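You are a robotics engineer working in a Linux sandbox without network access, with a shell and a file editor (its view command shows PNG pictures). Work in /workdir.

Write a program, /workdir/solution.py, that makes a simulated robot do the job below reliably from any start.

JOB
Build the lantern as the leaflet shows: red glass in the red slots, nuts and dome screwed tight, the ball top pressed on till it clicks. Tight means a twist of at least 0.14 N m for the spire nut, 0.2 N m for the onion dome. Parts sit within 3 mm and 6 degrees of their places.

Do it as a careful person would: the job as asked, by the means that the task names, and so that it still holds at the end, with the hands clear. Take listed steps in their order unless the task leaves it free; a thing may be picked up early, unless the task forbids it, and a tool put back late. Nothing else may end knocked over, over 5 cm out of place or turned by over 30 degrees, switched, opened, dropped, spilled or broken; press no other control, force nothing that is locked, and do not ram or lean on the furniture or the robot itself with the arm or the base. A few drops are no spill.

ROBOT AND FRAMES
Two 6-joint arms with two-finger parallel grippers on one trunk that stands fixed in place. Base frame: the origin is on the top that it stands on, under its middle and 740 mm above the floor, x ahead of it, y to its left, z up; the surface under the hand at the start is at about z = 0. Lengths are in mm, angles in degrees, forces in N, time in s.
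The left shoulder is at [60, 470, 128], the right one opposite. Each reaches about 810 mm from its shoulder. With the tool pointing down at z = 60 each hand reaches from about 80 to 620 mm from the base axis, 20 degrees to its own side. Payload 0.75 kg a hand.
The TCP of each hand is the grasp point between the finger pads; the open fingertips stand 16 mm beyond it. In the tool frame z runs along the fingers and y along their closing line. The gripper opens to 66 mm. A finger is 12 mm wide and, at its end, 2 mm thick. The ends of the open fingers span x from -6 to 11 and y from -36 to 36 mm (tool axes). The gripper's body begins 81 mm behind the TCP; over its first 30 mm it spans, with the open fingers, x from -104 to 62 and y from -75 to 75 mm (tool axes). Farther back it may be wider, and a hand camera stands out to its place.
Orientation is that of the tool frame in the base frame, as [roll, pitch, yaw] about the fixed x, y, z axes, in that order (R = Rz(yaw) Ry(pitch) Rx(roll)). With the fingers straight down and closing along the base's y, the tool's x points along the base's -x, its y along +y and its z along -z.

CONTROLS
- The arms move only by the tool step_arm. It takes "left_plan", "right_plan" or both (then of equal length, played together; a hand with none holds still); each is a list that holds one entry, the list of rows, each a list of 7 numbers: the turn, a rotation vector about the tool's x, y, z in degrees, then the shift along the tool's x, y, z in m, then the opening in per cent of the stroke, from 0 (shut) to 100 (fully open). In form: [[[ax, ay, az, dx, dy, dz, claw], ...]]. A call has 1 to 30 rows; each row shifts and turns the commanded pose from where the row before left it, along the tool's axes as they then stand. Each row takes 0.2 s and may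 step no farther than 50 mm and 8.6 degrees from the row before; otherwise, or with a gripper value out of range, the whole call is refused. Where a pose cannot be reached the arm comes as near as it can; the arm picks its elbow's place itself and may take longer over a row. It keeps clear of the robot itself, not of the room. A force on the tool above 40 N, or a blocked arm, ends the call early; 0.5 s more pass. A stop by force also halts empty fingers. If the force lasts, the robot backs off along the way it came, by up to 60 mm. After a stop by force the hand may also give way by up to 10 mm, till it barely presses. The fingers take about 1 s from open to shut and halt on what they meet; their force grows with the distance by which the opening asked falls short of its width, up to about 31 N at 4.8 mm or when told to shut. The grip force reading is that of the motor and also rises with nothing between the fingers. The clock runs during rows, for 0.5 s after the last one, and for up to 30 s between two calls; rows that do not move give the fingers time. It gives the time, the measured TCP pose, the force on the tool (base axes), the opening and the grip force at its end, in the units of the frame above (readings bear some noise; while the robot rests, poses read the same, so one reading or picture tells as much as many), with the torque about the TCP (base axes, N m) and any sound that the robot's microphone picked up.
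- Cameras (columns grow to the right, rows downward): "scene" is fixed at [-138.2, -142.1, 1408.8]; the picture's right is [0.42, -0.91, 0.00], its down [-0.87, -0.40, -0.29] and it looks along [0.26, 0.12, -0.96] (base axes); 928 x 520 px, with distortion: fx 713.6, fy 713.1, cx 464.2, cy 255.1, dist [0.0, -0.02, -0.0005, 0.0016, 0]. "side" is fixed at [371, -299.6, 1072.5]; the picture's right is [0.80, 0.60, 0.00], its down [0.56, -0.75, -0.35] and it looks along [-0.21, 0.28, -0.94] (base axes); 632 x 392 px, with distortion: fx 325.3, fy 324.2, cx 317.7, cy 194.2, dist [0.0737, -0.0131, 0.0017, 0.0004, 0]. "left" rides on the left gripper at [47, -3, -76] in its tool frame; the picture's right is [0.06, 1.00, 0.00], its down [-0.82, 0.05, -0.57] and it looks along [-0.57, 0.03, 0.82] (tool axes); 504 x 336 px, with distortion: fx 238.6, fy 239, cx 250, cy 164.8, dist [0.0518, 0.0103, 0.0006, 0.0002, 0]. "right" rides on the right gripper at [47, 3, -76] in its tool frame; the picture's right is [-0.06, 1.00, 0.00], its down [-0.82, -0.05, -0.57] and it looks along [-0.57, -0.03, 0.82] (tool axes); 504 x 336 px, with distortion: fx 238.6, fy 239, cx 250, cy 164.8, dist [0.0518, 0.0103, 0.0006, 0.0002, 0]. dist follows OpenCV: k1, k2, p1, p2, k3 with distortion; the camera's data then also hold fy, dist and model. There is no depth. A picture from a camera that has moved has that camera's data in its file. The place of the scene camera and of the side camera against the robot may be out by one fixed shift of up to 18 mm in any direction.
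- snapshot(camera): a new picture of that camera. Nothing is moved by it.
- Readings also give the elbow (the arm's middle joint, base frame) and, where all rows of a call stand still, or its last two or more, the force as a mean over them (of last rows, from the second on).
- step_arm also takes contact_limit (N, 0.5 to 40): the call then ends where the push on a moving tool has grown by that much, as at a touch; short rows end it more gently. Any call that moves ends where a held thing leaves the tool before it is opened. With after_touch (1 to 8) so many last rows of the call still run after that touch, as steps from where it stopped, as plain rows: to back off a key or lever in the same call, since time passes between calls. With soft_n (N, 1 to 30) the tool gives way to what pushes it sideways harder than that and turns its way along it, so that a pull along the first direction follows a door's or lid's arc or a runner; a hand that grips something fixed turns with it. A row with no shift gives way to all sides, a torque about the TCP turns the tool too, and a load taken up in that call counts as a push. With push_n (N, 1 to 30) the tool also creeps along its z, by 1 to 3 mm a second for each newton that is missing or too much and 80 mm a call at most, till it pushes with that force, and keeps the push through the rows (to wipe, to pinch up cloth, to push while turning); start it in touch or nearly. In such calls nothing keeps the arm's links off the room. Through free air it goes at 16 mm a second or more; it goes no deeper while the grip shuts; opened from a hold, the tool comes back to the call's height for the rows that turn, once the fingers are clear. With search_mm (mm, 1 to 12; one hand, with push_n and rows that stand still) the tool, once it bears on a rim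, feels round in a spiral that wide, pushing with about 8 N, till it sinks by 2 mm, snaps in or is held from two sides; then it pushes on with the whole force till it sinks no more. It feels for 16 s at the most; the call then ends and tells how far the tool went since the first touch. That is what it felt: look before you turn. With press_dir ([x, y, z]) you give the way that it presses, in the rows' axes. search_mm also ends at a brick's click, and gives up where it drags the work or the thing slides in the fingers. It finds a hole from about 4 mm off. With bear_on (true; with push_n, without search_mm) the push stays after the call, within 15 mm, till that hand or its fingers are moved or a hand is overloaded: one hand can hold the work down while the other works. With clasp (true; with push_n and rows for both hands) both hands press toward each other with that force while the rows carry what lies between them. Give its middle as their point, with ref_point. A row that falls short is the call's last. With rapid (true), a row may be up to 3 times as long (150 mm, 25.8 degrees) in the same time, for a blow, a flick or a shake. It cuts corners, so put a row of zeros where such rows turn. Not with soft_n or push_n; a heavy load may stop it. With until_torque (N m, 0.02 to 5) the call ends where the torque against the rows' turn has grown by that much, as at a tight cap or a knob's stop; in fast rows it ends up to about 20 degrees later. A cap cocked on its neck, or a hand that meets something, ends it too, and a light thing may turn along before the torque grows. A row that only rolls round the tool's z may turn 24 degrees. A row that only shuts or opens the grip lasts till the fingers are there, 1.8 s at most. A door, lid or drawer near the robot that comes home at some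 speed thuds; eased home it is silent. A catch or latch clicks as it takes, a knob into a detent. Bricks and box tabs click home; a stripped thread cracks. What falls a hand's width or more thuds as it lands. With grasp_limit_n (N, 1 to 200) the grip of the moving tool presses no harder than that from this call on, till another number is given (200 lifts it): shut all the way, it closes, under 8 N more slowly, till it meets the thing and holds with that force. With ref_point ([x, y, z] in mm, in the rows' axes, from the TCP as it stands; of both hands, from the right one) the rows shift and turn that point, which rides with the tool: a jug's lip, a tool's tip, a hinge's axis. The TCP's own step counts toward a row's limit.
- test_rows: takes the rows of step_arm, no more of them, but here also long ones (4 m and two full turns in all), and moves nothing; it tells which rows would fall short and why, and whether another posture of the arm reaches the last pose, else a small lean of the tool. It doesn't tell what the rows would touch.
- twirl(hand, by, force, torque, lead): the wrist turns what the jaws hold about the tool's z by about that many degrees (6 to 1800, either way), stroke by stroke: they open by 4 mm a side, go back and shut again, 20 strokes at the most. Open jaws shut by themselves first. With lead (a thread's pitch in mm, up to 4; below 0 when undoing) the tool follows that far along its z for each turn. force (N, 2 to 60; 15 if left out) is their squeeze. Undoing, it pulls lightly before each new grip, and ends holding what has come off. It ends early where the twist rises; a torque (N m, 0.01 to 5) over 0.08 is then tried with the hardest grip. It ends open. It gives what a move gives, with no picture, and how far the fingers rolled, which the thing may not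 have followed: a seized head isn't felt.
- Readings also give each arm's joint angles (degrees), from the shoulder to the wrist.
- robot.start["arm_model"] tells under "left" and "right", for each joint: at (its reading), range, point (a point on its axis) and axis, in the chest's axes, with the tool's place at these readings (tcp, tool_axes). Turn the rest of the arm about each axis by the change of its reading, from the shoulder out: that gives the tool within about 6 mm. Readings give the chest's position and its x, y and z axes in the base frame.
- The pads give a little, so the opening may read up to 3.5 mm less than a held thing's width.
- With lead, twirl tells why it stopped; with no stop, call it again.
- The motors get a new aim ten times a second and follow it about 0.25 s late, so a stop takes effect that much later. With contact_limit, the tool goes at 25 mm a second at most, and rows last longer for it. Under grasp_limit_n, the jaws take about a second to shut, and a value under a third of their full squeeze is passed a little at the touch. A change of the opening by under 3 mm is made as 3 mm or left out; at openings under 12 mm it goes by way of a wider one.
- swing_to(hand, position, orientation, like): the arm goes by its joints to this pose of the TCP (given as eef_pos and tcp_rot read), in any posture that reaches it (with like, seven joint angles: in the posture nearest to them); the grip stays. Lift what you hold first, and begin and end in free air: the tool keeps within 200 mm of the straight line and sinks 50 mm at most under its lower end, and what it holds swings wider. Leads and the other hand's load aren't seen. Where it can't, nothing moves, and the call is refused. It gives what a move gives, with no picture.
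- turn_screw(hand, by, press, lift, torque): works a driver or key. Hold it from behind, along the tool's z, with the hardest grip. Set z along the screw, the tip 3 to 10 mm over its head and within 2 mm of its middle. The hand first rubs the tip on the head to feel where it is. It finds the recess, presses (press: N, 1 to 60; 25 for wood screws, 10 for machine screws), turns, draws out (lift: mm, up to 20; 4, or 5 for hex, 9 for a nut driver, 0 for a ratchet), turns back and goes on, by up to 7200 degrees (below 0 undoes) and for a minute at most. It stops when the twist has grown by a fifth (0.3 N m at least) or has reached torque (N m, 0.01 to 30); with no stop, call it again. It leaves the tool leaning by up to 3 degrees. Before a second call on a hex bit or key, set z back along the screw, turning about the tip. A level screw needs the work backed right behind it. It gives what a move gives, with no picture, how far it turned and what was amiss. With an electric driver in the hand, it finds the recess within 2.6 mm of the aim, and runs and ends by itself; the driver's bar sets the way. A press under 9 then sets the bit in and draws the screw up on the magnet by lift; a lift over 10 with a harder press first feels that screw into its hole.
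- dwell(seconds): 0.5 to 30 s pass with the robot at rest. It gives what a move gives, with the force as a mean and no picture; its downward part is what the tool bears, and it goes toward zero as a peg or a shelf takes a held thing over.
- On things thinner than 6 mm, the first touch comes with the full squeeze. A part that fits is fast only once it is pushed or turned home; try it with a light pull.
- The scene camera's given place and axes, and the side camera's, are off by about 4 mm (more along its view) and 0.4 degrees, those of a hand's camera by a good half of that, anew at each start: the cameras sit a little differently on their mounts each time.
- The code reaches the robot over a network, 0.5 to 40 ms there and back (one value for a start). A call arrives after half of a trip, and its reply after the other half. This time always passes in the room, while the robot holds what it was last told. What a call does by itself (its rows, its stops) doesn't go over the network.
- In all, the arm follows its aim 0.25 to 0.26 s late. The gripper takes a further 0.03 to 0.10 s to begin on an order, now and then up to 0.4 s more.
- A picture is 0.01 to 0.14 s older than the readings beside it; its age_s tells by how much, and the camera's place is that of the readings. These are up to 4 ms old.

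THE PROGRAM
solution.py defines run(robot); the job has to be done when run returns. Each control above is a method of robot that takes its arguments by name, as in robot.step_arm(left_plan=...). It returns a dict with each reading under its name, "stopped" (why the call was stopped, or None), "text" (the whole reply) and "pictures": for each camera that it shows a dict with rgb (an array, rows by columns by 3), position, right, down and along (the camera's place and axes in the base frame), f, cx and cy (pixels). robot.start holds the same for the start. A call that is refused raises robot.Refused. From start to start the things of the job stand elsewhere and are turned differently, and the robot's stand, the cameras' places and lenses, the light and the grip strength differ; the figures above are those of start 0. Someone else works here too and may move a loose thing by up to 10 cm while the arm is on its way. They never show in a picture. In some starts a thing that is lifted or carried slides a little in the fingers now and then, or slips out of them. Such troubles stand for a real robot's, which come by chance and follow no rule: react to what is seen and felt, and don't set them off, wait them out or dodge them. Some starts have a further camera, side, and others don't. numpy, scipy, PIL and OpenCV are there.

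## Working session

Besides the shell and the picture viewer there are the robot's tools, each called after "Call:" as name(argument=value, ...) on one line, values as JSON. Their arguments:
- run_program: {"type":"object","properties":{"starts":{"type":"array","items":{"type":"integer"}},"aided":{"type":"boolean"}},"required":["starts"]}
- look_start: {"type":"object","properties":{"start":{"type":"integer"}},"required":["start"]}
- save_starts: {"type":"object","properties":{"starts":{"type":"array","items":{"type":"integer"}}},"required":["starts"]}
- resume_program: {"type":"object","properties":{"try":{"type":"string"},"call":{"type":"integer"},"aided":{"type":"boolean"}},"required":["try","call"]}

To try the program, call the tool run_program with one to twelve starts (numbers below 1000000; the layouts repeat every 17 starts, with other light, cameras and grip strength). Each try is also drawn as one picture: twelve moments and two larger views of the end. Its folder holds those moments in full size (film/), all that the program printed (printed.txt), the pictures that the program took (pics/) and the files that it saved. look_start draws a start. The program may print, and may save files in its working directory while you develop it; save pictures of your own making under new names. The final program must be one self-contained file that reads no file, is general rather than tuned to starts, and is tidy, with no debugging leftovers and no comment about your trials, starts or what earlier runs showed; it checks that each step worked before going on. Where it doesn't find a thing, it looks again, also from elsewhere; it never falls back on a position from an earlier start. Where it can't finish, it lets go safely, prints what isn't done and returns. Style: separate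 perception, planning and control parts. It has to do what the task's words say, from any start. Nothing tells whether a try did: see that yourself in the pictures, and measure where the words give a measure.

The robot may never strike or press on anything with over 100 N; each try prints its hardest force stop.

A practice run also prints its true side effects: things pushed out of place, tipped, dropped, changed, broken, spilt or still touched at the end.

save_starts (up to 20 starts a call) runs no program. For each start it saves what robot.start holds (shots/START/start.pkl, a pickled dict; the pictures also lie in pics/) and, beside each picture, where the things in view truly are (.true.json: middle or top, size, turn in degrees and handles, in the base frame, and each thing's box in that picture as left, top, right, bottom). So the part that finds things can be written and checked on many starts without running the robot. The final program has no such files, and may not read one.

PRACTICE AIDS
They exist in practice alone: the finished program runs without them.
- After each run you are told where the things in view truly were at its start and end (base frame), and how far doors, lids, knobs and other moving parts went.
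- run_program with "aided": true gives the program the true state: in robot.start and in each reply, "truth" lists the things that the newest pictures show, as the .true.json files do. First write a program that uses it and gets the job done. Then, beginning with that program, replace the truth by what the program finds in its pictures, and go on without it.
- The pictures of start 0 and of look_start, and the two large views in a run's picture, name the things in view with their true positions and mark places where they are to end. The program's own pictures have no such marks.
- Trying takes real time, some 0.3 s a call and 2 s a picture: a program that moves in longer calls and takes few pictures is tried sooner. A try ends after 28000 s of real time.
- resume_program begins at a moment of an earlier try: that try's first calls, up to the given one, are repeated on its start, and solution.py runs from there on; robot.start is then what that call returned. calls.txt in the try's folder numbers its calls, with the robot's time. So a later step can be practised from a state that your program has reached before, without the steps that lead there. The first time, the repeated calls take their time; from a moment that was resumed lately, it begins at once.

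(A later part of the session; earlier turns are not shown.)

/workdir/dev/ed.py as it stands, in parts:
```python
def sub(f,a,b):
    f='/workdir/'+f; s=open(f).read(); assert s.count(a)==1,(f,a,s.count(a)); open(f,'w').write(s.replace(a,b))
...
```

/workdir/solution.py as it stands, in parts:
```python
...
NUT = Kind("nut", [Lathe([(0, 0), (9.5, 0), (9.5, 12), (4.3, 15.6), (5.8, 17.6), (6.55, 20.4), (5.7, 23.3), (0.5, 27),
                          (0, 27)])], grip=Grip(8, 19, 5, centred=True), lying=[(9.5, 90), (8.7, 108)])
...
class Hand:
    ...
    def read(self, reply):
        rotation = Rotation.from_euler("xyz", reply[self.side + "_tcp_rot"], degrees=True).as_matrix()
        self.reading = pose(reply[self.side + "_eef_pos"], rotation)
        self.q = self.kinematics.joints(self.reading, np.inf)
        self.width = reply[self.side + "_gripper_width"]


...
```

Call:
run_program(starts=[2,3,4], aided=true)

```text
start 2: the program ran to its end; ended at 757 s after 410 calls; force stops 0; side effects: none; picture: runs/041_start2/film.png
truly, at the start (base frame, mm): lantern base middle [266.0, -19.0, 63.0], turned -93.0 degrees; candle socket middle [398.0, -93.0, 14.0], turned 98.0 degrees; short candle middle [165.0, -350.0, 29.0], turned -128.0 degrees; lantern column middle [248.0, 364.0, 60.0], turned -80.0 degrees; pierced brass panel middle [377.0, 369.0, 59.0], turned -29.0 degrees; lantern column middle [257.0, 314.0, 60.0], turned -80.0 degrees; red glass panel middle [379.0, 219.0, 59.0], turned -29.0 degrees; lantern column middle [266.0, 265.0, 60.0], turned -80.0 degrees; pierced brass panel middle [377.0, 319.0, 59.0], turned -29.0 degrees; lantern column middle [275.0, 216.0, 60.0], turned -80.0 degrees; red glass panel middle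 [379.0, 169.0, 59.0], turned -29.0 degrees; lantern column middle [284.0, 167.0, 60.0], turned -80.0 degrees; pierced brass panel middle [378.0, 269.0, 59.0], turned -29.0 degrees; lantern column middle [293.0, 118.0, 60.0], turned -80.0 degrees; red glass panel middle [380.0, 119.0, 59.0], turned -29.0 degrees; lantern roof middle [301.0, -295.0, 14.0], turned -89.0 degrees
truly, at the end (base frame, mm): lantern base middle [266.0, -19.0, 63.0], turned -93.0 degrees; candle socket middle [398.0, -93.0, 14.0], turned 98.0 degrees; short candle middle [165.0, -350.0, 29.0], turned -128.0 degrees; lantern column middle [248.0, 364.0, 60.0], turned -80.0 degrees; pierced brass panel middle [377.0, 369.0, 59.0], turned -29.0 degrees; lantern column middle [257.0, 314.0, 60.0], turned -80.0 degrees; red glass panel middle [379.0, 219.0, 59.0], turned -29.0 degrees; lantern column middle [266.0, 265.0, 60.0], turned -80.0 degrees; pierced brass panel middle [377.0, 319.0, 59.0], turned -29.0 degrees; lantern column middle [275.0, 216.0, 60.0], turned -80.0 degrees; red glass panel middle [379.0, 169.0, 59.0], turned -29.0 degrees; lantern column middle [284.0, 167.0, 60.0], turned -80.0 degrees; pierced brass panel middle [378.0, 269.0, 59.0], turned -29.0 degrees; lantern column middle [293.0, 118.0, 60.0], turned -80.0 degrees; red glass panel middle [380.0, 119.0, 59.0], turned -29.0 degrees; lantern roof middle [301.0, -295.0, 14.0], turned -89.0 degrees
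troubles 3 | [409 751s] STOOD dome [ 483.9  -504.79   28.51] tilt 0.37 head 61.19  | [410 757s] real 914.07 cpu 154.95 MB 238

start 3: the program ran to its end; ended at 754 s after 406 calls; force stops 0; side effects: none; picture: runs/041_start3/film.png
truly, at the start (base frame, mm): lantern base middle [289.0, -57.0, 63.0], turned -94.0 degrees; candle socket middle [137.0, -193.0, 14.0], turned -69.0 degrees; short candle middle [403.0, 50.0, 29.0], turned 24.0 degrees; lantern column middle [300.0, 351.0, 60.0], turned -94.0 degrees; pierced brass panel middle [391.0, 373.0, 59.0], turned -23.0 degrees; lantern column middle [296.0, 301.0, 60.0], turned -94.0 degrees; red glass panel middle [409.0, 224.0, 59.0], turned -23.0 degrees; lantern column middle [293.0, 251.0, 60.0], turned -94.0 degrees; pierced brass panel middle [397.0, 323.0, 59.0], turned -23.0 degrees; lantern column middle [289.0, 202.0, 60.0], turned -94.0 degrees; red glass panel middle [415.0, 174.0, 59.0], turned -23.0 degrees; lantern column middle [286.0, 152.0, 60.0], turned -94.0 degrees; pierced brass panel middle [403.0, 274.0, 59.0], turned -23.0 degrees; lantern column middle [282.0, 102.0, 60.0], turned -94.0 degrees; red glass panel middle [421.0, 125.0, 59.0], turned -23.0 degrees; lantern roof middle [274.0, -342.0, 14.0], turned -1.0 degrees
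truly, at the end (base frame, mm): lantern base middle [289.0, -57.0, 63.0], turned -94.0 degrees; candle socket middle [137.0, -193.0, 14.0], turned -69.0 degrees; short candle middle [403.0, 50.0, 29.0], turned 24.0 degrees; lantern column middle [300.0, 351.0, 60.0], turned -94.0 degrees; pierced brass panel middle [391.0, 373.0, 59.0], turned -23.0 degrees; lantern column middle [296.0, 301.0, 60.0], turned -94.0 degrees; red glass panel middle [409.0, 224.0, 59.0], turned -23.0 degrees; lantern column middle [293.0, 251.0, 60.0], turned -94.0 degrees; pierced brass panel middle [397.0, 323.0, 59.0], turned -23.0 degrees; lantern column middle [289.0, 202.0, 60.0], turned -94.0 degrees; red glass panel middle [415.0, 174.0, 59.0], turned -23.0 degrees; lantern column middle [286.0, 152.0, 60.0], turned -94.0 degrees; pierced brass panel middle [403.0, 274.0, 59.0], turned -23.0 degrees; lantern column middle [282.0, 102.0, 60.0], turned -94.0 degrees; red glass panel middle [421.0, 125.0, 59.0], turned -23.0 degrees; lantern roof middle [274.0, -342.0, 14.0], turned -1.0 degrees
troubles 4 | [405 747s] STOOD dome [ 428.74 -248.74   28.24] tilt 0.27 head 9.52  | [406 754s] real 918.76 cpu 156.52 MB 247

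start 4: the program ran to its end; ended at 869 s after 493 calls; force stops 0; side effects: none; picture: runs/041_start4/film.png
truly, at the start (base frame, mm): lantern base middle [287.0, -30.0, 63.0], turned -90.0 degrees; candle socket middle [410.0, -54.0, 14.0], turned -37.0 degrees; short candle middle [470.0, -367.0, 29.0], turned 70.0 degrees; lantern column middle [255.0, 371.0, 60.0], turned -87.0 degrees; pierced brass panel middle [448.0, 321.0, 59.0], turned -29.0 degrees; lantern column middle [257.0, 321.0, 60.0], turned -87.0 degrees; red glass panel middle [451.0, 171.0, 59.0], turned -29.0 degrees; lantern column middle [260.0, 271.0, 60.0], turned -87.0 degrees; pierced brass panel middle [449.0, 271.0, 59.0], turned -29.0 degrees; lantern column middle [263.0, 221.0, 60.0], turned -87.0 degrees; red glass panel middle [453.0, 121.0, 59.0], turned -29.0 degrees; lantern column middle [265.0, 171.0, 60.0], turned -87.0 degrees; pierced brass panel middle [450.0, 221.0, 59.0], turned -29.0 degrees; lantern column middle [268.0, 121.0, 60.0], turned -87.0 degrees; red glass panel middle [454.0, 71.0, 59.0], turned -29.0 degrees; lantern roof middle [278.0, -294.0, 14.0], turned 57.0 degrees
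truly, at the end (base frame, mm): lantern base middle [287.0, -30.0, 63.0], turned -90.0 degrees; candle socket middle [410.0, -54.0, 14.0], turned -37.0 degrees; short candle middle [470.0, -367.0, 29.0], turned 70.0 degrees; lantern column middle [255.0, 371.0, 60.0], turned -87.0 degrees; pierced brass panel middle [448.0, 321.0, 59.0], turned -29.0 degrees; lantern column middle [257.0, 321.0, 60.0], turned -87.0 degrees; red glass panel middle [451.0, 171.0, 59.0], turned -29.0 degrees; lantern column middle [260.0, 271.0, 60.0], turned -87.0 degrees; pierced brass panel middle [449.0, 271.0, 59.0], turned -29.0 degrees; lantern column middle [263.0, 221.0, 60.0], turned -87.0 degrees; red glass panel middle [453.0, 121.0, 59.0], turned -29.0 degrees; lantern column middle [265.0, 171.0, 60.0], turned -87.0 degrees; pierced brass panel middle [450.0, 221.0, 59.0], turned -29.0 degrees; lantern column middle [268.0, 121.0, 60.0], turned -87.0 degrees; red glass panel middle [454.0, 71.0, 59.0], turned -29.0 degrees; lantern roof middle [278.0, -294.0, 14.0], turned 57.0 degrees
troubles 3 | [492 864s] STOOD dome [ 393.86 -442.56   28.19] tilt 0.19 head 6.70  | [493 869s] real 1038.15 cpu 186.81 MB 247
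```

```bash
cd /workdir; ls; ls dev; cat dev/sum.sh; dev/sum.sh 041 | head -60
```

```text
dev
pics
runs
shots
solution.py
src
start0
an1.py
an2.py
ba0.py
build.py
drop.py
dropsim.py
ed.py
fake.py
final.py
kin0.py
lib.py
mkresume.py
mont.py
names.py
plansim.py
seg.sh
state.py
sum.sh
t1.py
t10.py
t11.py
t12.py
t13.py
t14.py
t15.py
t16.py
t17.py
t18.py
t19.py
t2.py
t20.py
t21.py
t22.py
t23.py
t24.py
t25.py
t26.py
t27.py
t28.py
t29.py
t3.py
t30.py
t31.py
t32.py
t33.py
t34.py
t35.py
t36.py
t37.py
t38.py
t39.py
t4.py
t40.py
t41.py
t42.py
t43.py
t44.py
t45.py
t46.py
t47.py
t48.py
t49.py
t5.py
t50.py
t51.py
t52.py
t53.py
t54.py
t55.py
t56.py
t57.py
t58.py
t59.py
t6.py
t60.py
t61.py
t62.py
t63.py
t64.py
t65.py
t66.py
t67.py
t68.py
t69.py
t7.py
t70.py
t8.py
t9.py
tipdome.py
tiptest.py
top.py
top2.py
tr.sh
trace.py
x1.py
x2.py
x3.py
x4.py
x5.py
x6.py
x7.py
xc.py
zoom.py
#!/bin/bash
for d in /workdir/runs/$1_start*; do echo "== ${d##*/} $(grep -c rocked $d/trace.txt) rocks, $(grep 'PRINT' $d/trace.txt | tail -1 | cut -c1-90)"; grep "TROUBLE\|REPLY.*\(force\|thud\|crack\|blocked\|left the tool\)\|Stopped\|PRINT no arm" $d/trace.txt | sed 's/; the commanded pose.*//' | cut -c1-170 | head -${2:-8}; done
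== 041_start2 0 rocks, [350 654s] PRINT Trouble: the dome is not where it was put.
[172 328s] TROUBLE the dome is not where it was put [ 425.  -425.    27.8] ['check_placed'] 
[235 449s] TROUBLE the dome is not where it was put [ 425.  -425.    27.8] ['check_placed'] 
[350 654s] TROUBLE the dome is not where it was put [ 425.  -425.    27.8] ['check_placed'] 
== 041_start3 0 rocks, [384 711s] PRINT Trouble: the dome is not where it was put.
[292 543s] TROUBLE the dome is not where it was put [ 425.  -260.    27.8] ['check_placed'] 
[337 628s] TROUBLE the dome is not where it was [ 424.32 -266.73   18.04] ['take', 'observe_loose'] 
[353 660s] TROUBLE the dome is not where it was [ 439.61 -253.48   19.21] ['take', 'observe_loose'] 
[384 711s] TROUBLE the dome is not where it was put [ 425.  -260.    27.8] ['check_placed'] 
== 041_start4 0 rocks, [471 824s] PRINT Trouble: the dome is not where it was put.
[187 350s] TROUBLE the dome is not where it was put [ 380.  -440.    27.8] ['check_placed'] 
[294 532s] TROUBLE the dome is not where it was [ 420.79 -437.94   18.78] ['take', 'observe_loose'] 
[471 824s] TROUBLE the dome is not where it was put [ 380.  -440.    27.8] ['check_placed'] 
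```

```bash
cd /workdir; wc -l src/*; grep -n "STAND_UPS" -r src
```

```text
   255 src/a_geometry.py
   134 src/b_parts.py
   202 src/c_tracker.py
   265 src/d_world.py
   317 src/e_search.py
   481 src/f_planner.py
   218 src/g_control.py
   322 src/h_lookout.py
   288 src/i_handling.py
   130 src/j_fastening.py
   216 src/z_job.py
  2828 total
src/f_planner.py:12:STAND_UPS = {NUT: [(42, 2), (46, 6), (52, 12), (58, 18)], BALL: [(32, 2), (38, 6), (44, 12)],
src/f_planner.py:226:                                                 for tilt, lean in STAND_UPS.get(kind, [(42, 0), (46, 0)])]
```

```bash
cd /workdir; cat dev/tipdome.py; for s in 2 3 4; do echo == $s; grep "SEEN\|STOOD\|DROPPED\|TROUBLE\|identify" runs/041_start$s/trace.txt | cut -c1-190 | head -40; done
```

```text
def _tip(job,part,rng,angles):
    W=job.world; h=job.handler; T0=W.pose(part); kind=part.kind
    opts=[]
    for hand in W.hands.values():
        sp=Space(W,hand,kind.grip.opening,[part],[],grasping=True)
        for yaw in range(0,360,15):
            for tilt in (44,-44):
                hold=kind.grip.pose(yaw,tilt); c=approach_cost(sp,T0@hold,[-HOVER*DOWN])[0]
                if c<np.inf: opts.append((c,hand,hold))
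    c,hand,hold=min(opts,key=lambda o:o[0])
    spot=free_spots(W,part,Place(None,T0),1)[0]
    move=Move(0,hand,kind.grip,hold,spot,spot.rest); arm=job.lookout.use(h.arm_of(hand))
    h.take(arm,part,move)
    sp=Space(W,arm.hand,66); held=W.relative(part,arm.hand)
    for k in range(6000):
        P=pose(spot.rest[:3,3]+(0,0,36+k/100))@turn(2,rng.uniform(0,360))@turn(1,rng.uniform(*angles))@turn(2,rng.uniform(0,360))@pose(-kind.shape.centre)
        T=P@inverse(held)
        if abs(T[2,1])<0.15 and T[2,2]<-0.3 and sp.room(T,8)>4 and sp.room(lifted(T,45),8)>4: break
    else: raise DeadEnd('no tip pose')
    arm.travel(T); arm.grip(min(arm.hand.width+20,66)); arm.rise(45)
    W.put(part,None,W.pose(part),np.zeros(6)); trace('DROPPED',part.kind.name,k,np.arccos(P[2,2])/RAD)
def _show(job,part,label):
    W=job.world; T=W.pose(part); p=carry(T,part.kind.shape.centre)
    trace(label,part.kind.name,p,'tilt',np.arccos(T[2,2])/RAD,'head',heading(T[:,2]),_truth(part.kind,p))
def _run(robot):
    job=Job(robot); job.survey(); W=job.world; rng=np.random.default_rng(int(abs(W.pose(job.base)[0,3])*10))
    for kind in _KINDS:
        part=job.parts(kind)[0]
        try:
            if not is_upright(W.pose(part)): continue
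            _tip(job,part,rng,(100,115))
            try: job.lookout.find([W.lose(part)])
            finally: _show(job,part,'SEEN'); save_state(job.lookout,f"seen{_T['n']}")
            goal=Place(job.base,planar(0,0,0,135),8,stop=1.3)
            job.work_on(part,goal,[],lambda: not part.lost and is_upright(W.pose(part))); part.fitted=False
            job.lookout.find([W.lose(part)]); _show(job,part,'STOOD')
        except (Failure,DeadEnd) as e:
            print('Stopped:',e); job.clear_hands()
            try: job.lookout.find()
            except DeadEnd: break
    job.clear_hands()
_KINDS=[DOME]*3
== 2
[75 140s] identify [394.64 -92.46  10.  ] [('socket', (1.7), 1), ('candle', (0.88), 1), ('socket', (0.88), 0)]
[79 150s] identify [435.55 -18.68  10.  ] [('nut', (1.22), 0), ('nut', (1.04), 0), ('nut', (1.02), 1)]
[83 159s] identify [ 383.35 -175.92   10.  ] [('nut', (1.23), 0), ('nut', (1.04), 0), ('ball', (0.95), 1)]
[87 167s] identify [ 429.88 -399.49   10.  ] [('dome', (1.68), 1), ('dome', (0.92), -1), ('candle', (0.74), 0)]
[91 177s] identify [ 160.29 -351.84   10.  ] [('candle', (1.76), 1), ('candle', (0.89), 0), ('ball', (0.78), 0)]
[95 186s] identify [ 144.96 -109.42   10.  ] [('ball', (1.35), 1), ('ball', (1.18), 0), ('nut', (1.09), 1)]
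[100 201s] identify [445.41 144.08  10.  ] [('nut', (1.45), 0), ('nut', (1.22), 0), ('ball', (1.06), 0)]
[113 234s] DROPPED dome 1596 100.57
[123 253s] identify [ 434.65 -424.6    10.  ] [('dome', (1.48), -1), ('dome', (0.96), 1), ('socket', (0.73), 1)]
[123 253s] SEEN dome [ 436.52 -438.07   19.09] tilt 129.41 head -75.31 
[172 328s] TROUBLE the dome is not where it was put [ 425.  -425.    27.8] ['check_placed'] 
[183 345s] identify [ 426.51 -415.46   10.  ] [('dome', (1.66), 1), ('dome', (0.92), -1), ('socket', (0.67), 1)]
[193 367s] identify [ 426.88 -415.21   10.  ] [('dome', (1.67), 1), ('dome', (0.92), -1), ('socket', (0.69), 1)]
[193 367s] STOOD dome [ 426.65 -415.48   28.31] tilt 0.44 head -12.07 
[206 400s] DROPPED dome 1781 101.86
[216 416s] identify [ 427.75 -432.18   10.  ] [('dome', (1.25), -1), ('dome', (0.94), 1), ('socket', (0.72), 1)]
[216 416s] SEEN dome [ 416.35 -435.8    19.13] tilt 129.37 head -131.64 
[235 449s] TROUBLE the dome is not where it was put [ 425.  -425.    27.8] ['check_placed'] 
[246 466s] identify [ 429.42 -414.94   10.  ] [('dome', (1.6), 1), ('dome', (0.92), -1), ('socket', (0.68), 1)]
[256 486s] identify [ 429.63 -414.65   10.  ] [('dome', (1.68), 1), ('dome', (0.9), -1), ('socket', (0.71), 1)]
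[256 486s] STOOD dome [ 429.89 -414.62   28.03] tilt 0.26 head -24.96 
[269 512s] DROPPED dome 1771 102.57
[279 528s] identify [ 417.92 -421.75   10.  ] [('dome', (1.0), -1), ('dome', (0.91), 1), ('socket', (0.7), 1)]
[283 537s] identify [ 217.85 -299.76   10.  ] []
[321 595s] identify [ 426.44 -426.72   10.  ] [('dome', (1.05), -1), ('dome', (0.95), 1), ('socket', (0.78), 0)]
[331 617s] identify [ 419.04 -425.97   10.  ] [('dome', (1.5), -1), ('dome', (0.95), 1), ('socket', (0.74), 0)]
[331 617s] SEEN dome [ 421.53 -410.87   19.13] tilt 129.50 head 79.58 
[350 654s] TROUBLE the dome is not where it was put [ 425.  -425.    27.8] ['check_placed'] 
[361 670s] identify [ 433.53 -441.48   10.  ] [('dome', (0.5), -1)]
[399 729s] identify [ 487.06 -508.2    10.  ] [('dome', (1.7), 1), ('dome', (0.96), -1), ('candle', (0.68), 0)]
[409 751s] identify [ 483.7  -506.38   10.  ] [('dome', (1.69), 1), ('dome', (1.03), -1), ('candle', (0.75), 1)]
[409 751s] STOOD dome [ 483.9  -504.79   28.51] tilt 0.37 head 61.19 
== 3
[75 150s] identify [ 314.81 -198.04   10.  ] [('nut', (1.51), 0), ('nut', (1.17), 0), ('ball', (1.14), 1)]
[79 160s] identify [452.02 -90.18  10.  ] []
[83 167s] identify [447.6 -24.8  10. ] [('nut', (1.59), 0), ('nut', (1.34), 0), ('ball', (1.22), 0)]
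[88 184s] identify [402.54  51.29  10.  ] [('candle', (1.9), 1), ('ball', (0.95), 1), ('ball', (0.92), 0)]
[92 196s] identify [492.81 130.9   10.  ] [('nut', (1.37), 0), ('nut', (1.11), 0), ('ball', (1.05), 0)]
[97 210s] identify [ 496.45 -274.33   10.  ] [('dome', (1.7), 1), ('dome', (0.96), -1), ('socket', (0.81), 1)]
[101 221s] identify [ 136.85 -192.24   10.  ] [('socket', (1.71), 1), ('socket', (0.99), 0), ('ball', (0.82), 0)]
[111 244s] identify [ 498.45 -163.09   10.  ] [('ball', (1.65), 1), ('ball', (1.39), 0), ('nut', (1.01), 1)]
[126 272s] DROPPED dome 1768 100.66
[136 286s] identify [ 473.32 -287.62   10.  ] [('dome', (0.89), -1), ('dome', (0.81), 1), ('socket', (0.72), 1)]
[174 345s] identify [ 497.29 -296.06   10.  ] [('dome', (1.84), -1), ('dome', (1.04), 1), ('candle', (0.79), 0)]
[174 345s] SEEN dome [ 484.26 -303.3    19.15] tilt 129.35 head -123.95 
[207 397s] identify [ 427.56 -252.25   10.  ] [('dome', (1.77), 1), ('dome', (0.81), -1), ('candle', (0.75), 1)]
[207 397s] STOOD dome [ 426.86 -252.52   28.3 ] tilt 0.23 head -164.13 
[219 422s] DROPPED dome 1566 101.66
[229 436s] identify [ 433.07 -255.56   10.  ] [('dome', (1.09), -1), ('dome', (1.08), 1), ('socket', (0.74), 0)]
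[235 447s] identify [ 433.07 -255.56   10.  ] [('dome', (0.98), 1), ('dome', (0.85), -1), ('socket', (0.7), 1)]
[273 509s] identify [ 463.29 -260.73   10.  ] [('dome', (1.85), -1), ('dome', (0.95), 1), ('candle', (0.76), 0)]
[273 509s] SEEN dome [ 451.19 -269.23   19.11] tilt 129.32 head -121.81 
[292 543s] TROUBLE the dome is not where it was put [ 425.  -260.    27.8] ['check_placed'] 
[303 560s] identify [ 426.67 -239.17   10.  ] [('dome', (1.84), 1), ('dome', (0.97), -1), ('candle', (0.75), 1)]
[313 580s] identify [ 426.77 -238.86   10.  ] [('dome', (1.78), 1), ('dome', (0.94), -1), ('socket', (0.71), 1)]
[313 580s] STOOD dome [ 426.37 -239.     28.34] tilt 0.44 head -11.49 
[325 602s] DROPPED dome 1209 100.87
[335 616s] identify [ 431.14 -264.84   10.  ] [('dome', (1.21), -1), ('dome', (1.01), 1), ('socket', (0.82), 0)]
[335 616s] SEEN dome [ 424.32 -266.73   18.04] tilt 129.18 head -149.37 
[337 628s] TROUBLE the dome is not where it was [ 424.32 -266.73   18.04] ['take', 'observe_loose'] 
[348 644s] identify [ 430.06 -263.94   10.  ] [('dome', (1.21), -1), ('dome', (1.01), 1), ('socket', (0.76), 0)]
[353 660s] TROUBLE the dome is not where it was [ 439.61 -253.48   19.21] ['take', 'observe_loose'] 
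[364 677s] identify [ 428.78 -263.91   10.  ] [('dome', (1.29), -1), ('dome', (0.87), 1), ('candle', (0.76), 1)]
[384 711s] TROUBLE the dome is not where it was put [ 425.  -260.    27.8] ['check_placed'] 
[395 728s] identify [ 428.87 -248.39   10.  ] [('dome', (1.76), 1), ('dome', (0.95), -1), ('socket', (0.75), 0)]
[405 747s] identify [ 428.63 -247.97   10.  ] [('dome', (1.78), 1), ('dome', (0.96), -1), ('socket', (0.72), 1)]
[405 747s] STOOD dome [ 428.74 -248.74   28.24] tilt 0.27 head 9.52 
== 4
[74 141s] identify [413.52 -56.59  10.  ] [('socket', (1.6), 1), ('socket', (0.96), 0), ('candle', (0.92), 1)]
[78 149s] identify [472.66 -53.89  10.  ] [('nut', (1.42), 0), ('nut', (1.09), 0), ('ball', (1.07), 0)]
[82 157s] identify [ 409.91 -142.5    10.  ] [('nut', (1.26), 0), ('nut', (1.07), 0), ('ball', (0.95), 1)]
[86 166s] identify [ 288.48 -163.48   10.  ] [('ball', (1.33), 1), ('ball', (1.27), 0), ('nut', (1.14), 1)]
[92 177s] identify [ 288.48 -163.48   10.  ] [('ball', (1.29), 1), ('ball', (1.16), 0), ('nut', (1.11), 1)]
[96 187s] identify [ 436.2  -309.93   10.  ] [('nut', (1.23), 0), ('nut', (1.09), 0), ('nut', (0.91), 1)]
[100 197s] identify [ 470.66 -371.81   10.  ] [('candle', (1.75), 1), ('socket', (0.71), 0), ('ball', (0.71), 1)]
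[104 209s] identify [ 655.51 -385.72   10.  ] [('dome', (1.62), 1), ('dome', (0.98), -1), ('socket', (0.68), 1)]
[116 232s] DROPPED dome 2387 104.39
[126 247s] identify [ 431.71 -434.77   10.  ] [('dome', (1.04), -1), ('dome', (0.91), 1), ('candle', (0.76), 1)]
[164 305s] identify [ 438.61 -444.52   10.  ] [('dome', (1.79), -1), ('dome', (1.07), 1), ('socket', (0.74), 1)]
[164 305s] SEEN dome [ 420.58 -446.31   19.25] tilt 129.36 head -132.32 
[187 350s] TROUBLE the dome is not where it was put [ 380.  -440.    27.8] ['check_placed'] 
[198 366s] identify [ 397.11 -432.95   10.  ] [('dome', (1.69), 1), ('dome', (0.95), -1), ('candle', (0.75), 1)]
[208 384s] identify [ 397.12 -433.13   10.  ] [('dome', (1.64), 1), ('dome', (0.91), -1), ('candle', (0.7), 1)]
[208 384s] STOOD dome [ 395.77 -433.06   28.42] tilt 0.05 head 62.92 
[220 406s] DROPPED dome 2248 101.10
[230 420s] identify [ 435.4  -441.07   10.  ] [('dome', (1.06), -1), ('dome', (0.96), 1), ('socket', (0.74), 1)]
[268 478s] identify [ 439.25 -444.26   10.  ] [('dome', (1.08), -1), ('dome', (0.98), 1), ('candle', (0.71), 0)]
[272 487s] identify [ 485. -540.   10.] []
[282 505s] identify [ 437.75 -435.83   10.  ] [('dome', (1.07), -1), ('dome', (0.97), 1), ('candle', (0.71), 1)]
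[292 521s] identify [ 435.15 -439.96   10.  ] [('dome', (1.3), -1), ('dome', (0.99), 1), ('candle', (0.78), 0)]
[292 521s] SEEN dome [ 420.79 -437.94   18.78] tilt 129.78 head -177.66 
[294 532s] TROUBLE the dome is not where it was [ 420.79 -437.94   18.78] ['take', 'observe_loose'] 
[305 548s] identify [ 430.77 -453.01   10.  ] [('dome', (0.87), -1), ('dome', (0.84), 1), ('candle', (0.74), 1)]
[343 606s] identify [ 414.09 -472.     10.  ] [('dome', (1.09), -1), ('dome', (0.98), 1), ('socket', (0.77), 0)]
[349 616s] identify [ 414.09 -472.     10.  ] [('dome', (1.43), -1), ('dome', (0.84), 1), ('socket', (0.69), 0)]
[382 676s] identify [ 385.85 -446.32   10.  ] [('dome', (1.73), 1), ('dome', (0.93), -1), ('socket', (0.74), 1)]
[382 676s] STOOD dome [ 384.76 -446.01   28.27] tilt 0.38 head -82.96 
[394 702s] DROPPED dome 2320 102.64
[404 718s] identify [ 418.64 -397.66   10.  ] [('dome', (1.05), 1), ('dome', (0.95), -1), ('socket', (0.78), 0)]
[442 777s] identify [ 414.56 -420.12   10.  ] [('dome', (1.09), -1), ('dome', (1.02), 1), ('candle', (0.77), 1)]
[448 787s] identify [ 414.56 -420.12   10.  ] [('dome', (1.59), -1), ('dome', (0.97), 1), ('candle', (0.7), 1)]
[448 787s] SEEN dome [ 399.   -410.55   19.13] tilt 129.68 head 154.27 
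[471 824s] TROUBLE the dome is not where it was put [ 380.  -440.    27.8] ['check_placed'] 
[482 840s] identify [ 394.8  -442.37   10.  ] [('dome', (1.71), 1), ('dome', (0.93), -1), ('socket', (0.7), 1)]
[492 864s] identify [ 394.73 -442.53   10.  ] [('dome', (1.66), 1), ('dome', (0.91), -1), ('socket', (0.73), 1)]
[492 864s] STOOD dome [ 393.86 -442.56   28.19] tilt 0.19 head 6.70 
```

```bash
cd /workdir; cat src/z_job.py; sed -n 1,30p src/f_planner.py
```

```text
# ======================================================================================
# The job
# ======================================================================================

class Job:
    """The steps of the leaflet, and what to do when one of them goes wrong."""

    TRIES = 12

    def __init__(self, robot):
        self.lookout = Lookout(robot)
        self.world = self.lookout.world
        self.handler = Handler(self.lookout)
        self.fastener = Fastener(self.handler)
        self.base, self.leaflet = self.world.add(BASE), self.world.add(LEAFLET)
        self.racks = [self.world.add(COLUMN_RACK), self.world.add(PANEL_RACK)]
        for rack, kind, yaw, entry, sigmas in zip(self.racks, (COLUMN, PANEL), (0, 60), (PEG, 10),
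                                                  ((1, 1, 0.2, 0.5, 0.5, 0), (1, 0.5, 0.3, 2.5, 0.3, 0.2))):
            for k in range(6):
                part = self.world.add(kind)
                self.world.put(part, rack, rack_place(k, yaw), sigmas)
                part.place = Place(rack, part.rest, entry)
        for kind in (ROOF, SOCKET, CANDLE, DOME, BALL, NUT, NUT, NUT):
            self.world.add(kind)
        self.red_slots, self.red_panels = [], []

    def parts(self, kind):
        return [thing for thing in self.world.things if thing.kind is kind]

    def survey(self):
        """Calibrates the hands on the base, finds everything and tells the colours."""
        lookout, world = self.lookout, self.world
        views, close = lookout.find_first(self.base, self.leaflet)
        world.far_wall, world.right_wall, world.left_edge = table_edges(world, views)
        self.red_slots = red_slots(world, close, self.base)
        lookout.find(lookout.discover(views + close))
        self.red_panels = red_panels(world, views + close, self.parts(PANEL))
        trace_survey(self)

    def steps(self):
        """The leaflet's steps: like parts, and the places that they go to."""
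        base, (roof,), (dome,) = self.base, self.parts(ROOF), self.parts(DOME)
        rods = [Place(base, rod_place(k, PLATE_TOP), (SHORT_ROD if k % 2 else LONG_ROD) - PLATE_TOP) for k in range(6)]
        slots = [Place(base, slot_place(k), SLOT_TOP - PLATE_TOP, polar(12, 60 * k + 30)) for k in range(6)]
        return [
            (self.parts(SOCKET), [Place(base, planar(0, 0, 0, PLATE_TOP), 6)]),
            (self.parts(CANDLE), [Place(base, planar(0, 0, 0, PLATE_TOP + 12), 16)]),
            (self.parts(COLUMN), rods),
            (self.red_panels, [slots[k] for k in self.red_slots]),
            ([p for p in self.parts(PANEL) if p not in self.red_panels], [slots[k] for k in range(6) if k not in self.red_slots]),
            ([roof], [Place(base, planar(0, 0, 0, COLUMN_TOP), LONG_ROD - COLUMN_TOP)]),
            (self.parts(NUT), [Place(base, rod_place(k, ROOF_TOP), LONG_ROD - ROOF_TOP, stop=5.2) for k in (0, 2, 4)]),
            ([dome], [Place(roof, planar(0, 0, 0, DOME_SEAT), NECK_TOP - DOME_SEAT, stop=2.3)]),
            (self.parts(BALL), [Place(dome, planar(0, 0, 0, SHOULDER), SPIKE_TOP - SHOULDER, stop=1.3)]),
        ]

    def build(self):
        steps = self.steps()
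        nuts, rods = next(step for step in steps if step[0][0].kind is NUT)
        for parts, places in steps:
            if parts[0].kind is COLUMN:
                self.stand_up([nut for nut in nuts if np.linalg.norm(self.world.relative(nut, self.base)[:2, 3]) < 150], rods[0])
            if parts[0].kind is ROOF:
                self.stand_up(nuts, rods[0])
            self.fit_all(parts, places)

    def stand_up(self, nuts, goal):
        """Stands nuts up before the lantern takes the room for it; those that can't be reached yet have to wait."""
        for nut in nuts:
            try:
                self.work_on(nut, goal, [], lambda: not nut.lost and is_upright(self.world.pose(nut)))
            except NoRoute as failure:
                print(failure)

    def fit_all(self, parts, places):
        """Fits like parts to like places, first those that are far from the nearer arm; the others serve as stations."""
        def distance(T, hand):
            return np.linalg.norm(T[:3, 3] - hand.kinematics.shoulder)

        near, far = sorted(self.world.hands.values(), key=lambda hand: sum(distance(self.world.pose(p), hand) for p in parts))
        free = sorted(places, key=lambda place: -distance(place.pose(self.world), near))
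        while free:
            loose = sorted((part for part in parts if not part.fitted), key=lambda part: distance(self.world.pose(part), far))
            held = [part for part in loose if isinstance(part.parent, Hand)]
            for goal, part in itertools.product(free, held or loose):
                try:
                    self.work_on(part, goal, [place for place in free if place is not goal], lambda: part.fitted)
                except NoRoute as failure:
                    print(failure)
                    if part.place not in free:
                        continue
                    part.fitted = True
                free.remove(part.place)
                trace_done(self, part)
                break
            else:
                raise DeadEnd(f"no {parts[0].kind.name} can be brought to its place")

    def plan(self, part, goal, others):
        move = plan_next(self.world, part, goal, others)
        if move is None:
            raise NoRoute(f"no arm can bring this {part.kind.name} to that place")
        trace("move", part.kind.name, move.hand.side, move.cost, "tilt", np.arctan2(np.hypot(*move.hold[:2, 2]), -move.hold[2, 2]) / RAD, "grip", move.grip.height, move.grip.width, move.grip.beyond, "direct", move.place is goal, (self.world.pose(move.place.host) @ move.seat)[:3, 3])
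        return move

    def work_on(self, part, goal, others, done):
        """Moves a part on towards its goal till done() holds, recovering from what goes wrong.

        A move that fails twice with the part in the hand is undone, and another one is planned.
        """
        move, undo, source, troubles = None, None, part.place, []
        for _ in range(self.TRIES):
            try:
                if troubles:
                    self.recover(part, move, source, troubles[-1])
                if done():
                    return
                if part.place is not goal and (part.place or not isinstance(part.parent, Hand)):
                    move, source, troubles = self.plan(part, goal, others), part.place, []
                    undo = plan_return(self.world, part, move)
                elif len(troubles) > 1 and undo and part.parent is move.hand:
                    move.hand.failed_grasps.append(self.world.pose(undo.place.host) @ undo.seat @ undo.hold)
                    move, undo = undo, None
                self.carry_out(part, move, goal)
                troubles = []
            except Failure as failure:
                print(f"Trouble: {failure}.")
                trace_trouble(self, part, failure)
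                troubles.append(failure)
        raise DeadEnd(f"the {part.kind.name} can't be fitted")

    def carry_out(self, part, move, goal):
        """Does what is left to do of a move."""
        handler = self.handler
        arm = self.lookout.use(handler.arm_of(move.hand))
        if isinstance(move, Drag):
            handler.drag(arm, part, move)
            return
        if part.place is not move.place:
            if part.parent is not arm.hand:
                handler.take(arm, part, move)
            if move.place.holder:
                handler.offer(arm, part, move)
                return
            handler.insert(arm, part, move)
            handler.note_placed(part, move)
            if not move.place.stop:
                handler.let_go(arm, part)
                handler.check_placed(arm, part)
        if move.place.stop:
            self.fastener.fasten(arm, part, move)
        part.fitted = move.place is goal

    def recover(self, part, move, source, failure):
        """Draws the hand back and finds out where things are; a part may have stayed on or fallen onto one of its places."""
        arm, foot = self.handler.arm_of(move.hand), self.world.pose(part)[:3, 3]
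        missing = failure.thing if isinstance(failure, Missing) else None
        in_hand = isinstance(part.parent, Hand)
        held = in_hand and self.handler.holds(self.handler.arm_of(part.parent), part.grip)
        distances = {place: np.hypot(*(place.pose(self.world)[:2, 3] - foot[:2]))
                     for place in (move.place, source) if place and place.host}
        near = [place for place, distance in distances.items() if distance < 25]
        if arm.opening == 0 and not (held and part.parent is arm.hand):
            arm.release(move.grip)
        arm.rise(max([HOVER] + [place.pose(self.world)[2, 3] + place.entry + 25 - foot[2] for place in near if held]))
        if not held and (in_hand or missing is part):
            places = [place for place in distances if place in near or (in_hand and place is source)]
            self.find_part(part, sorted(places, key=distances.get))
        elif missing not in (None, part) and not self.lookout.confirm(missing):
            self.lookout.find([self.world.lose(missing)])
        elif missing is None and not held:
            self.lookout.look_round(foot)
        self.lookout.find()

    def find_part(self, part, places):
        """Looks for a part on some places, whose rack may have been moved, and then on the table."""
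        world, lookout, last = self.world, self.lookout, self.world.pose(part)
        for place in places:
            world.lose(part)
            root = root_of(place.host)
            moved = root is not self.base and not lookout.confirm(root)
            views = None if moved else lookout.views_of(part.kind.shape, place.pose(world))
            world.put(part, place.host, lifted(place.rest, place.stop / 2), seat_play(part.kind))
            if moved:
                lookout.find([world.lose(root)])
            if lookout.confirm(part, views):
                part.place = None if is_astray(world, part, place) else place
                return
        world.put(part, None, last, np.zeros(6))
        lookout.find([world.lose(part)])

    def clear_hands(self):
        """Sets down whatever is still held, and parks the arms."""
        for arm in self.lookout.arms:
            for part in self.world.children(arm.hand):
                self.handler.set_down(self.lookout.use(arm), part)
            if arm.opening == 0:
                arm.release(PANEL.grip)
                arm.rise(HOVER)
        for arm in self.lookout.arms:
            self.lookout.park(arm)

    def undone(self):
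        return [thing.kind.name for thing in self.world.things if thing.kind.grip and not thing.fitted]


def run(robot):
    job = Job(robot)
    for stage in ((job.survey, job.build), (job.clear_hands,)):
        try:
            for step in stage:
                step()
        except (Failure, DeadEnd, robot.Refused) as failure:
            print(f"Stopped: {failure}.")
    print("Not fitted: " + ", ".join(job.undone()) if job.undone() else "The lantern is built.")

# ======================================================================================
# Planning
# ======================================================================================

JOINT_LOW = np.array([-140, -45, 19, -110, 10, -171])
JOINT_HIGH = np.array([140, 79, 150, 110, 122, 171])
BODY_MARGIN, FINGER_MARGIN = 7.0, 1.5
PARKED = np.array([0, -8, 78, 0, 110, 0.0])
DOWN = np.array([0, 0, -1.0])
HOVER = 45.0
STAND_UPS = {NUT: [(42, 2), (46, 6), (52, 12), (58, 18)], BALL: [(32, 2), (38, 6), (44, 12)],
             DOME: [(76, 34), (84, 40)], PANEL: []}


def pointing(direction, tilt, roll):
    """The tool pointing down, tilted towards a heading and rolled."""
    return turn(2, direction) @ turn(1, 180 - tilt) @ turn(2, roll)


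def hand_blocks(opening):
    """The solids of a hand in the tool frame, each with its shift and the margin that it has to keep."""
    fingers = [(block, np.array([0, side * opening / 2, 0]), FINGER_MARGIN if block.weight else 4.0)
               for side, shape in FINGERS.items() for block in shape.solids]
    return fingers + [(block, np.zeros(3), BODY_MARGIN) for block in HAND_BODY.solids]


class Space:
    """The room that one hand, with this opening and with what it holds, has among the things.
```

```bash
cd /workdir; export OMP_NUM_THREADS=1 OPENBLAS_NUM_THREADS=1; sed -n 205,250p src/f_planner.py
```

```text
        spare = min(spare, space.room(pose(shift) @ T, 8)) if spare >= 0 else spare
    if spare < 0:
        return np.inf, None
    tried = sum(np.abs(to_twist(inverse(T) @ other)).max() < 12 for other in space.hand.failed_grasps)
    return 4 * np.mean([strain(q) for q in ends]) + 3 * (1 - spare / 8) ** 2 + abs(ends[0][5]) / 300 + 2 * tried, ends[0]


class Move:
    """A way to carry a part to a place: the hand and its grip, the tool's pose on the part, and the part's on the host."""

    def __init__(self, cost, hand=None, grip=None, hold=None, place=None, seat=None):
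        self.cost, self.hand, self.grip, self.hold, self.place, self.seat = cost, hand, grip, hold, place, seat


def grip_choices(kind, start, goal, seat):
    """The tilts with which a part may be held, each with the lean that the part may be left with, and a cost."""
    screwed, pressed = kind in (NUT, DOME) and goal.host is not None, kind is BALL and goal.host is not None
    if not is_upright(seat):
        choices = [(tilt, 0, ((tilt - 90) / 25) ** 2) for tilt in (90, 82, 98, 72, 108, 60, 120)]
    elif not is_upright(start):
        choices = [] if screwed or pressed else [(tilt, lean, (lean / 12) ** 2 + 4 * kind.is_long)
                                                 for tilt, lean in STAND_UPS.get(kind, [(42, 0), (46, 0)])]
    else:
        choices = [(tilt, 0, (tilt / 25) ** 2) for tilt in ((0,) if screwed else (0, 10, 20, 28, 36, 44))]
    return [(sign * tilt, sign * lean, cost + 0.4 * (sign < 0 and is_upright(start)))
            for tilt, lean, cost in choices for sign in ((1, -1) if tilt else (1,))]


def tip_heights(T, opening):
    return carry(T, list(itertools.product((-2, 8), (-opening / 2 - 2, opening / 2 + 2), (FINGERTIP,))))[:, 2]


def off_the_table(start, hold, opening):
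    """A hold on a part at the pose start, raised by as much as the open fingertips would be in the table."""
    return inverse(start) @ lifted(start @ hold, max(0.1 - tip_heights(start @ hold, opening).min(), 0))


def plan_move(world, part, start, source, goal):
    """The best way to bring a part from the pose start, at the place source (if any), to the place goal."""
    for grip in (part.kind.grip, *(part.kind.spare_grips if source is None else ())):
        move = plan_move_with(world, part, grip, start, source, goal)
        if move.hand:
            break
    return move
```

```bash
cd /workdir; export OMP_NUM_THREADS=1 OPENBLAS_NUM_THREADS=1; python3 - <<'E'
exec(open('/workdir/dev/ed.py').read())
sub('src/f_planner.py','STAND_UPS = {NUT:','# To stand up what lies: the tilts of the tool, each with the lean from which the part rocks upright by itself.\nSTAND_UPS = {NUT:')
E
python3 dev/names.py; python3 dev/build.py src/z_job.py dev/state.py dev/trace.py; cp -r src /tmp/src_ctx16a; tail -c 600 solution.py
```

```text
unused ['finger_solids', 'load_job']
unused methods []
     import traceback; print(''.join(traceback.format_exc().splitlines(True)[-12:]))
    finally:
        if 'L' in _T: save_state(_T['L'],'end')
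        pickle.dump(_T['log'],open('log.pkl','wb')); pickle.dump(_T['views'],open('views.pkl','wb')); import resource; trace('real',_time.time()-t0,'cpu',_time.process_time(),'MB',resource.getrusage(0).ru_maxrss//1024)
        L=open('trace.txt').read().split('\n'); _print('troubles',sum('TROUBLE' in l for l in L),'|',L[-4][:100],'|',L[-2])


def trace_exits(spare, here, found):
    if here < 1.5:
        trace("tight exit", spare, here, len(found))
```

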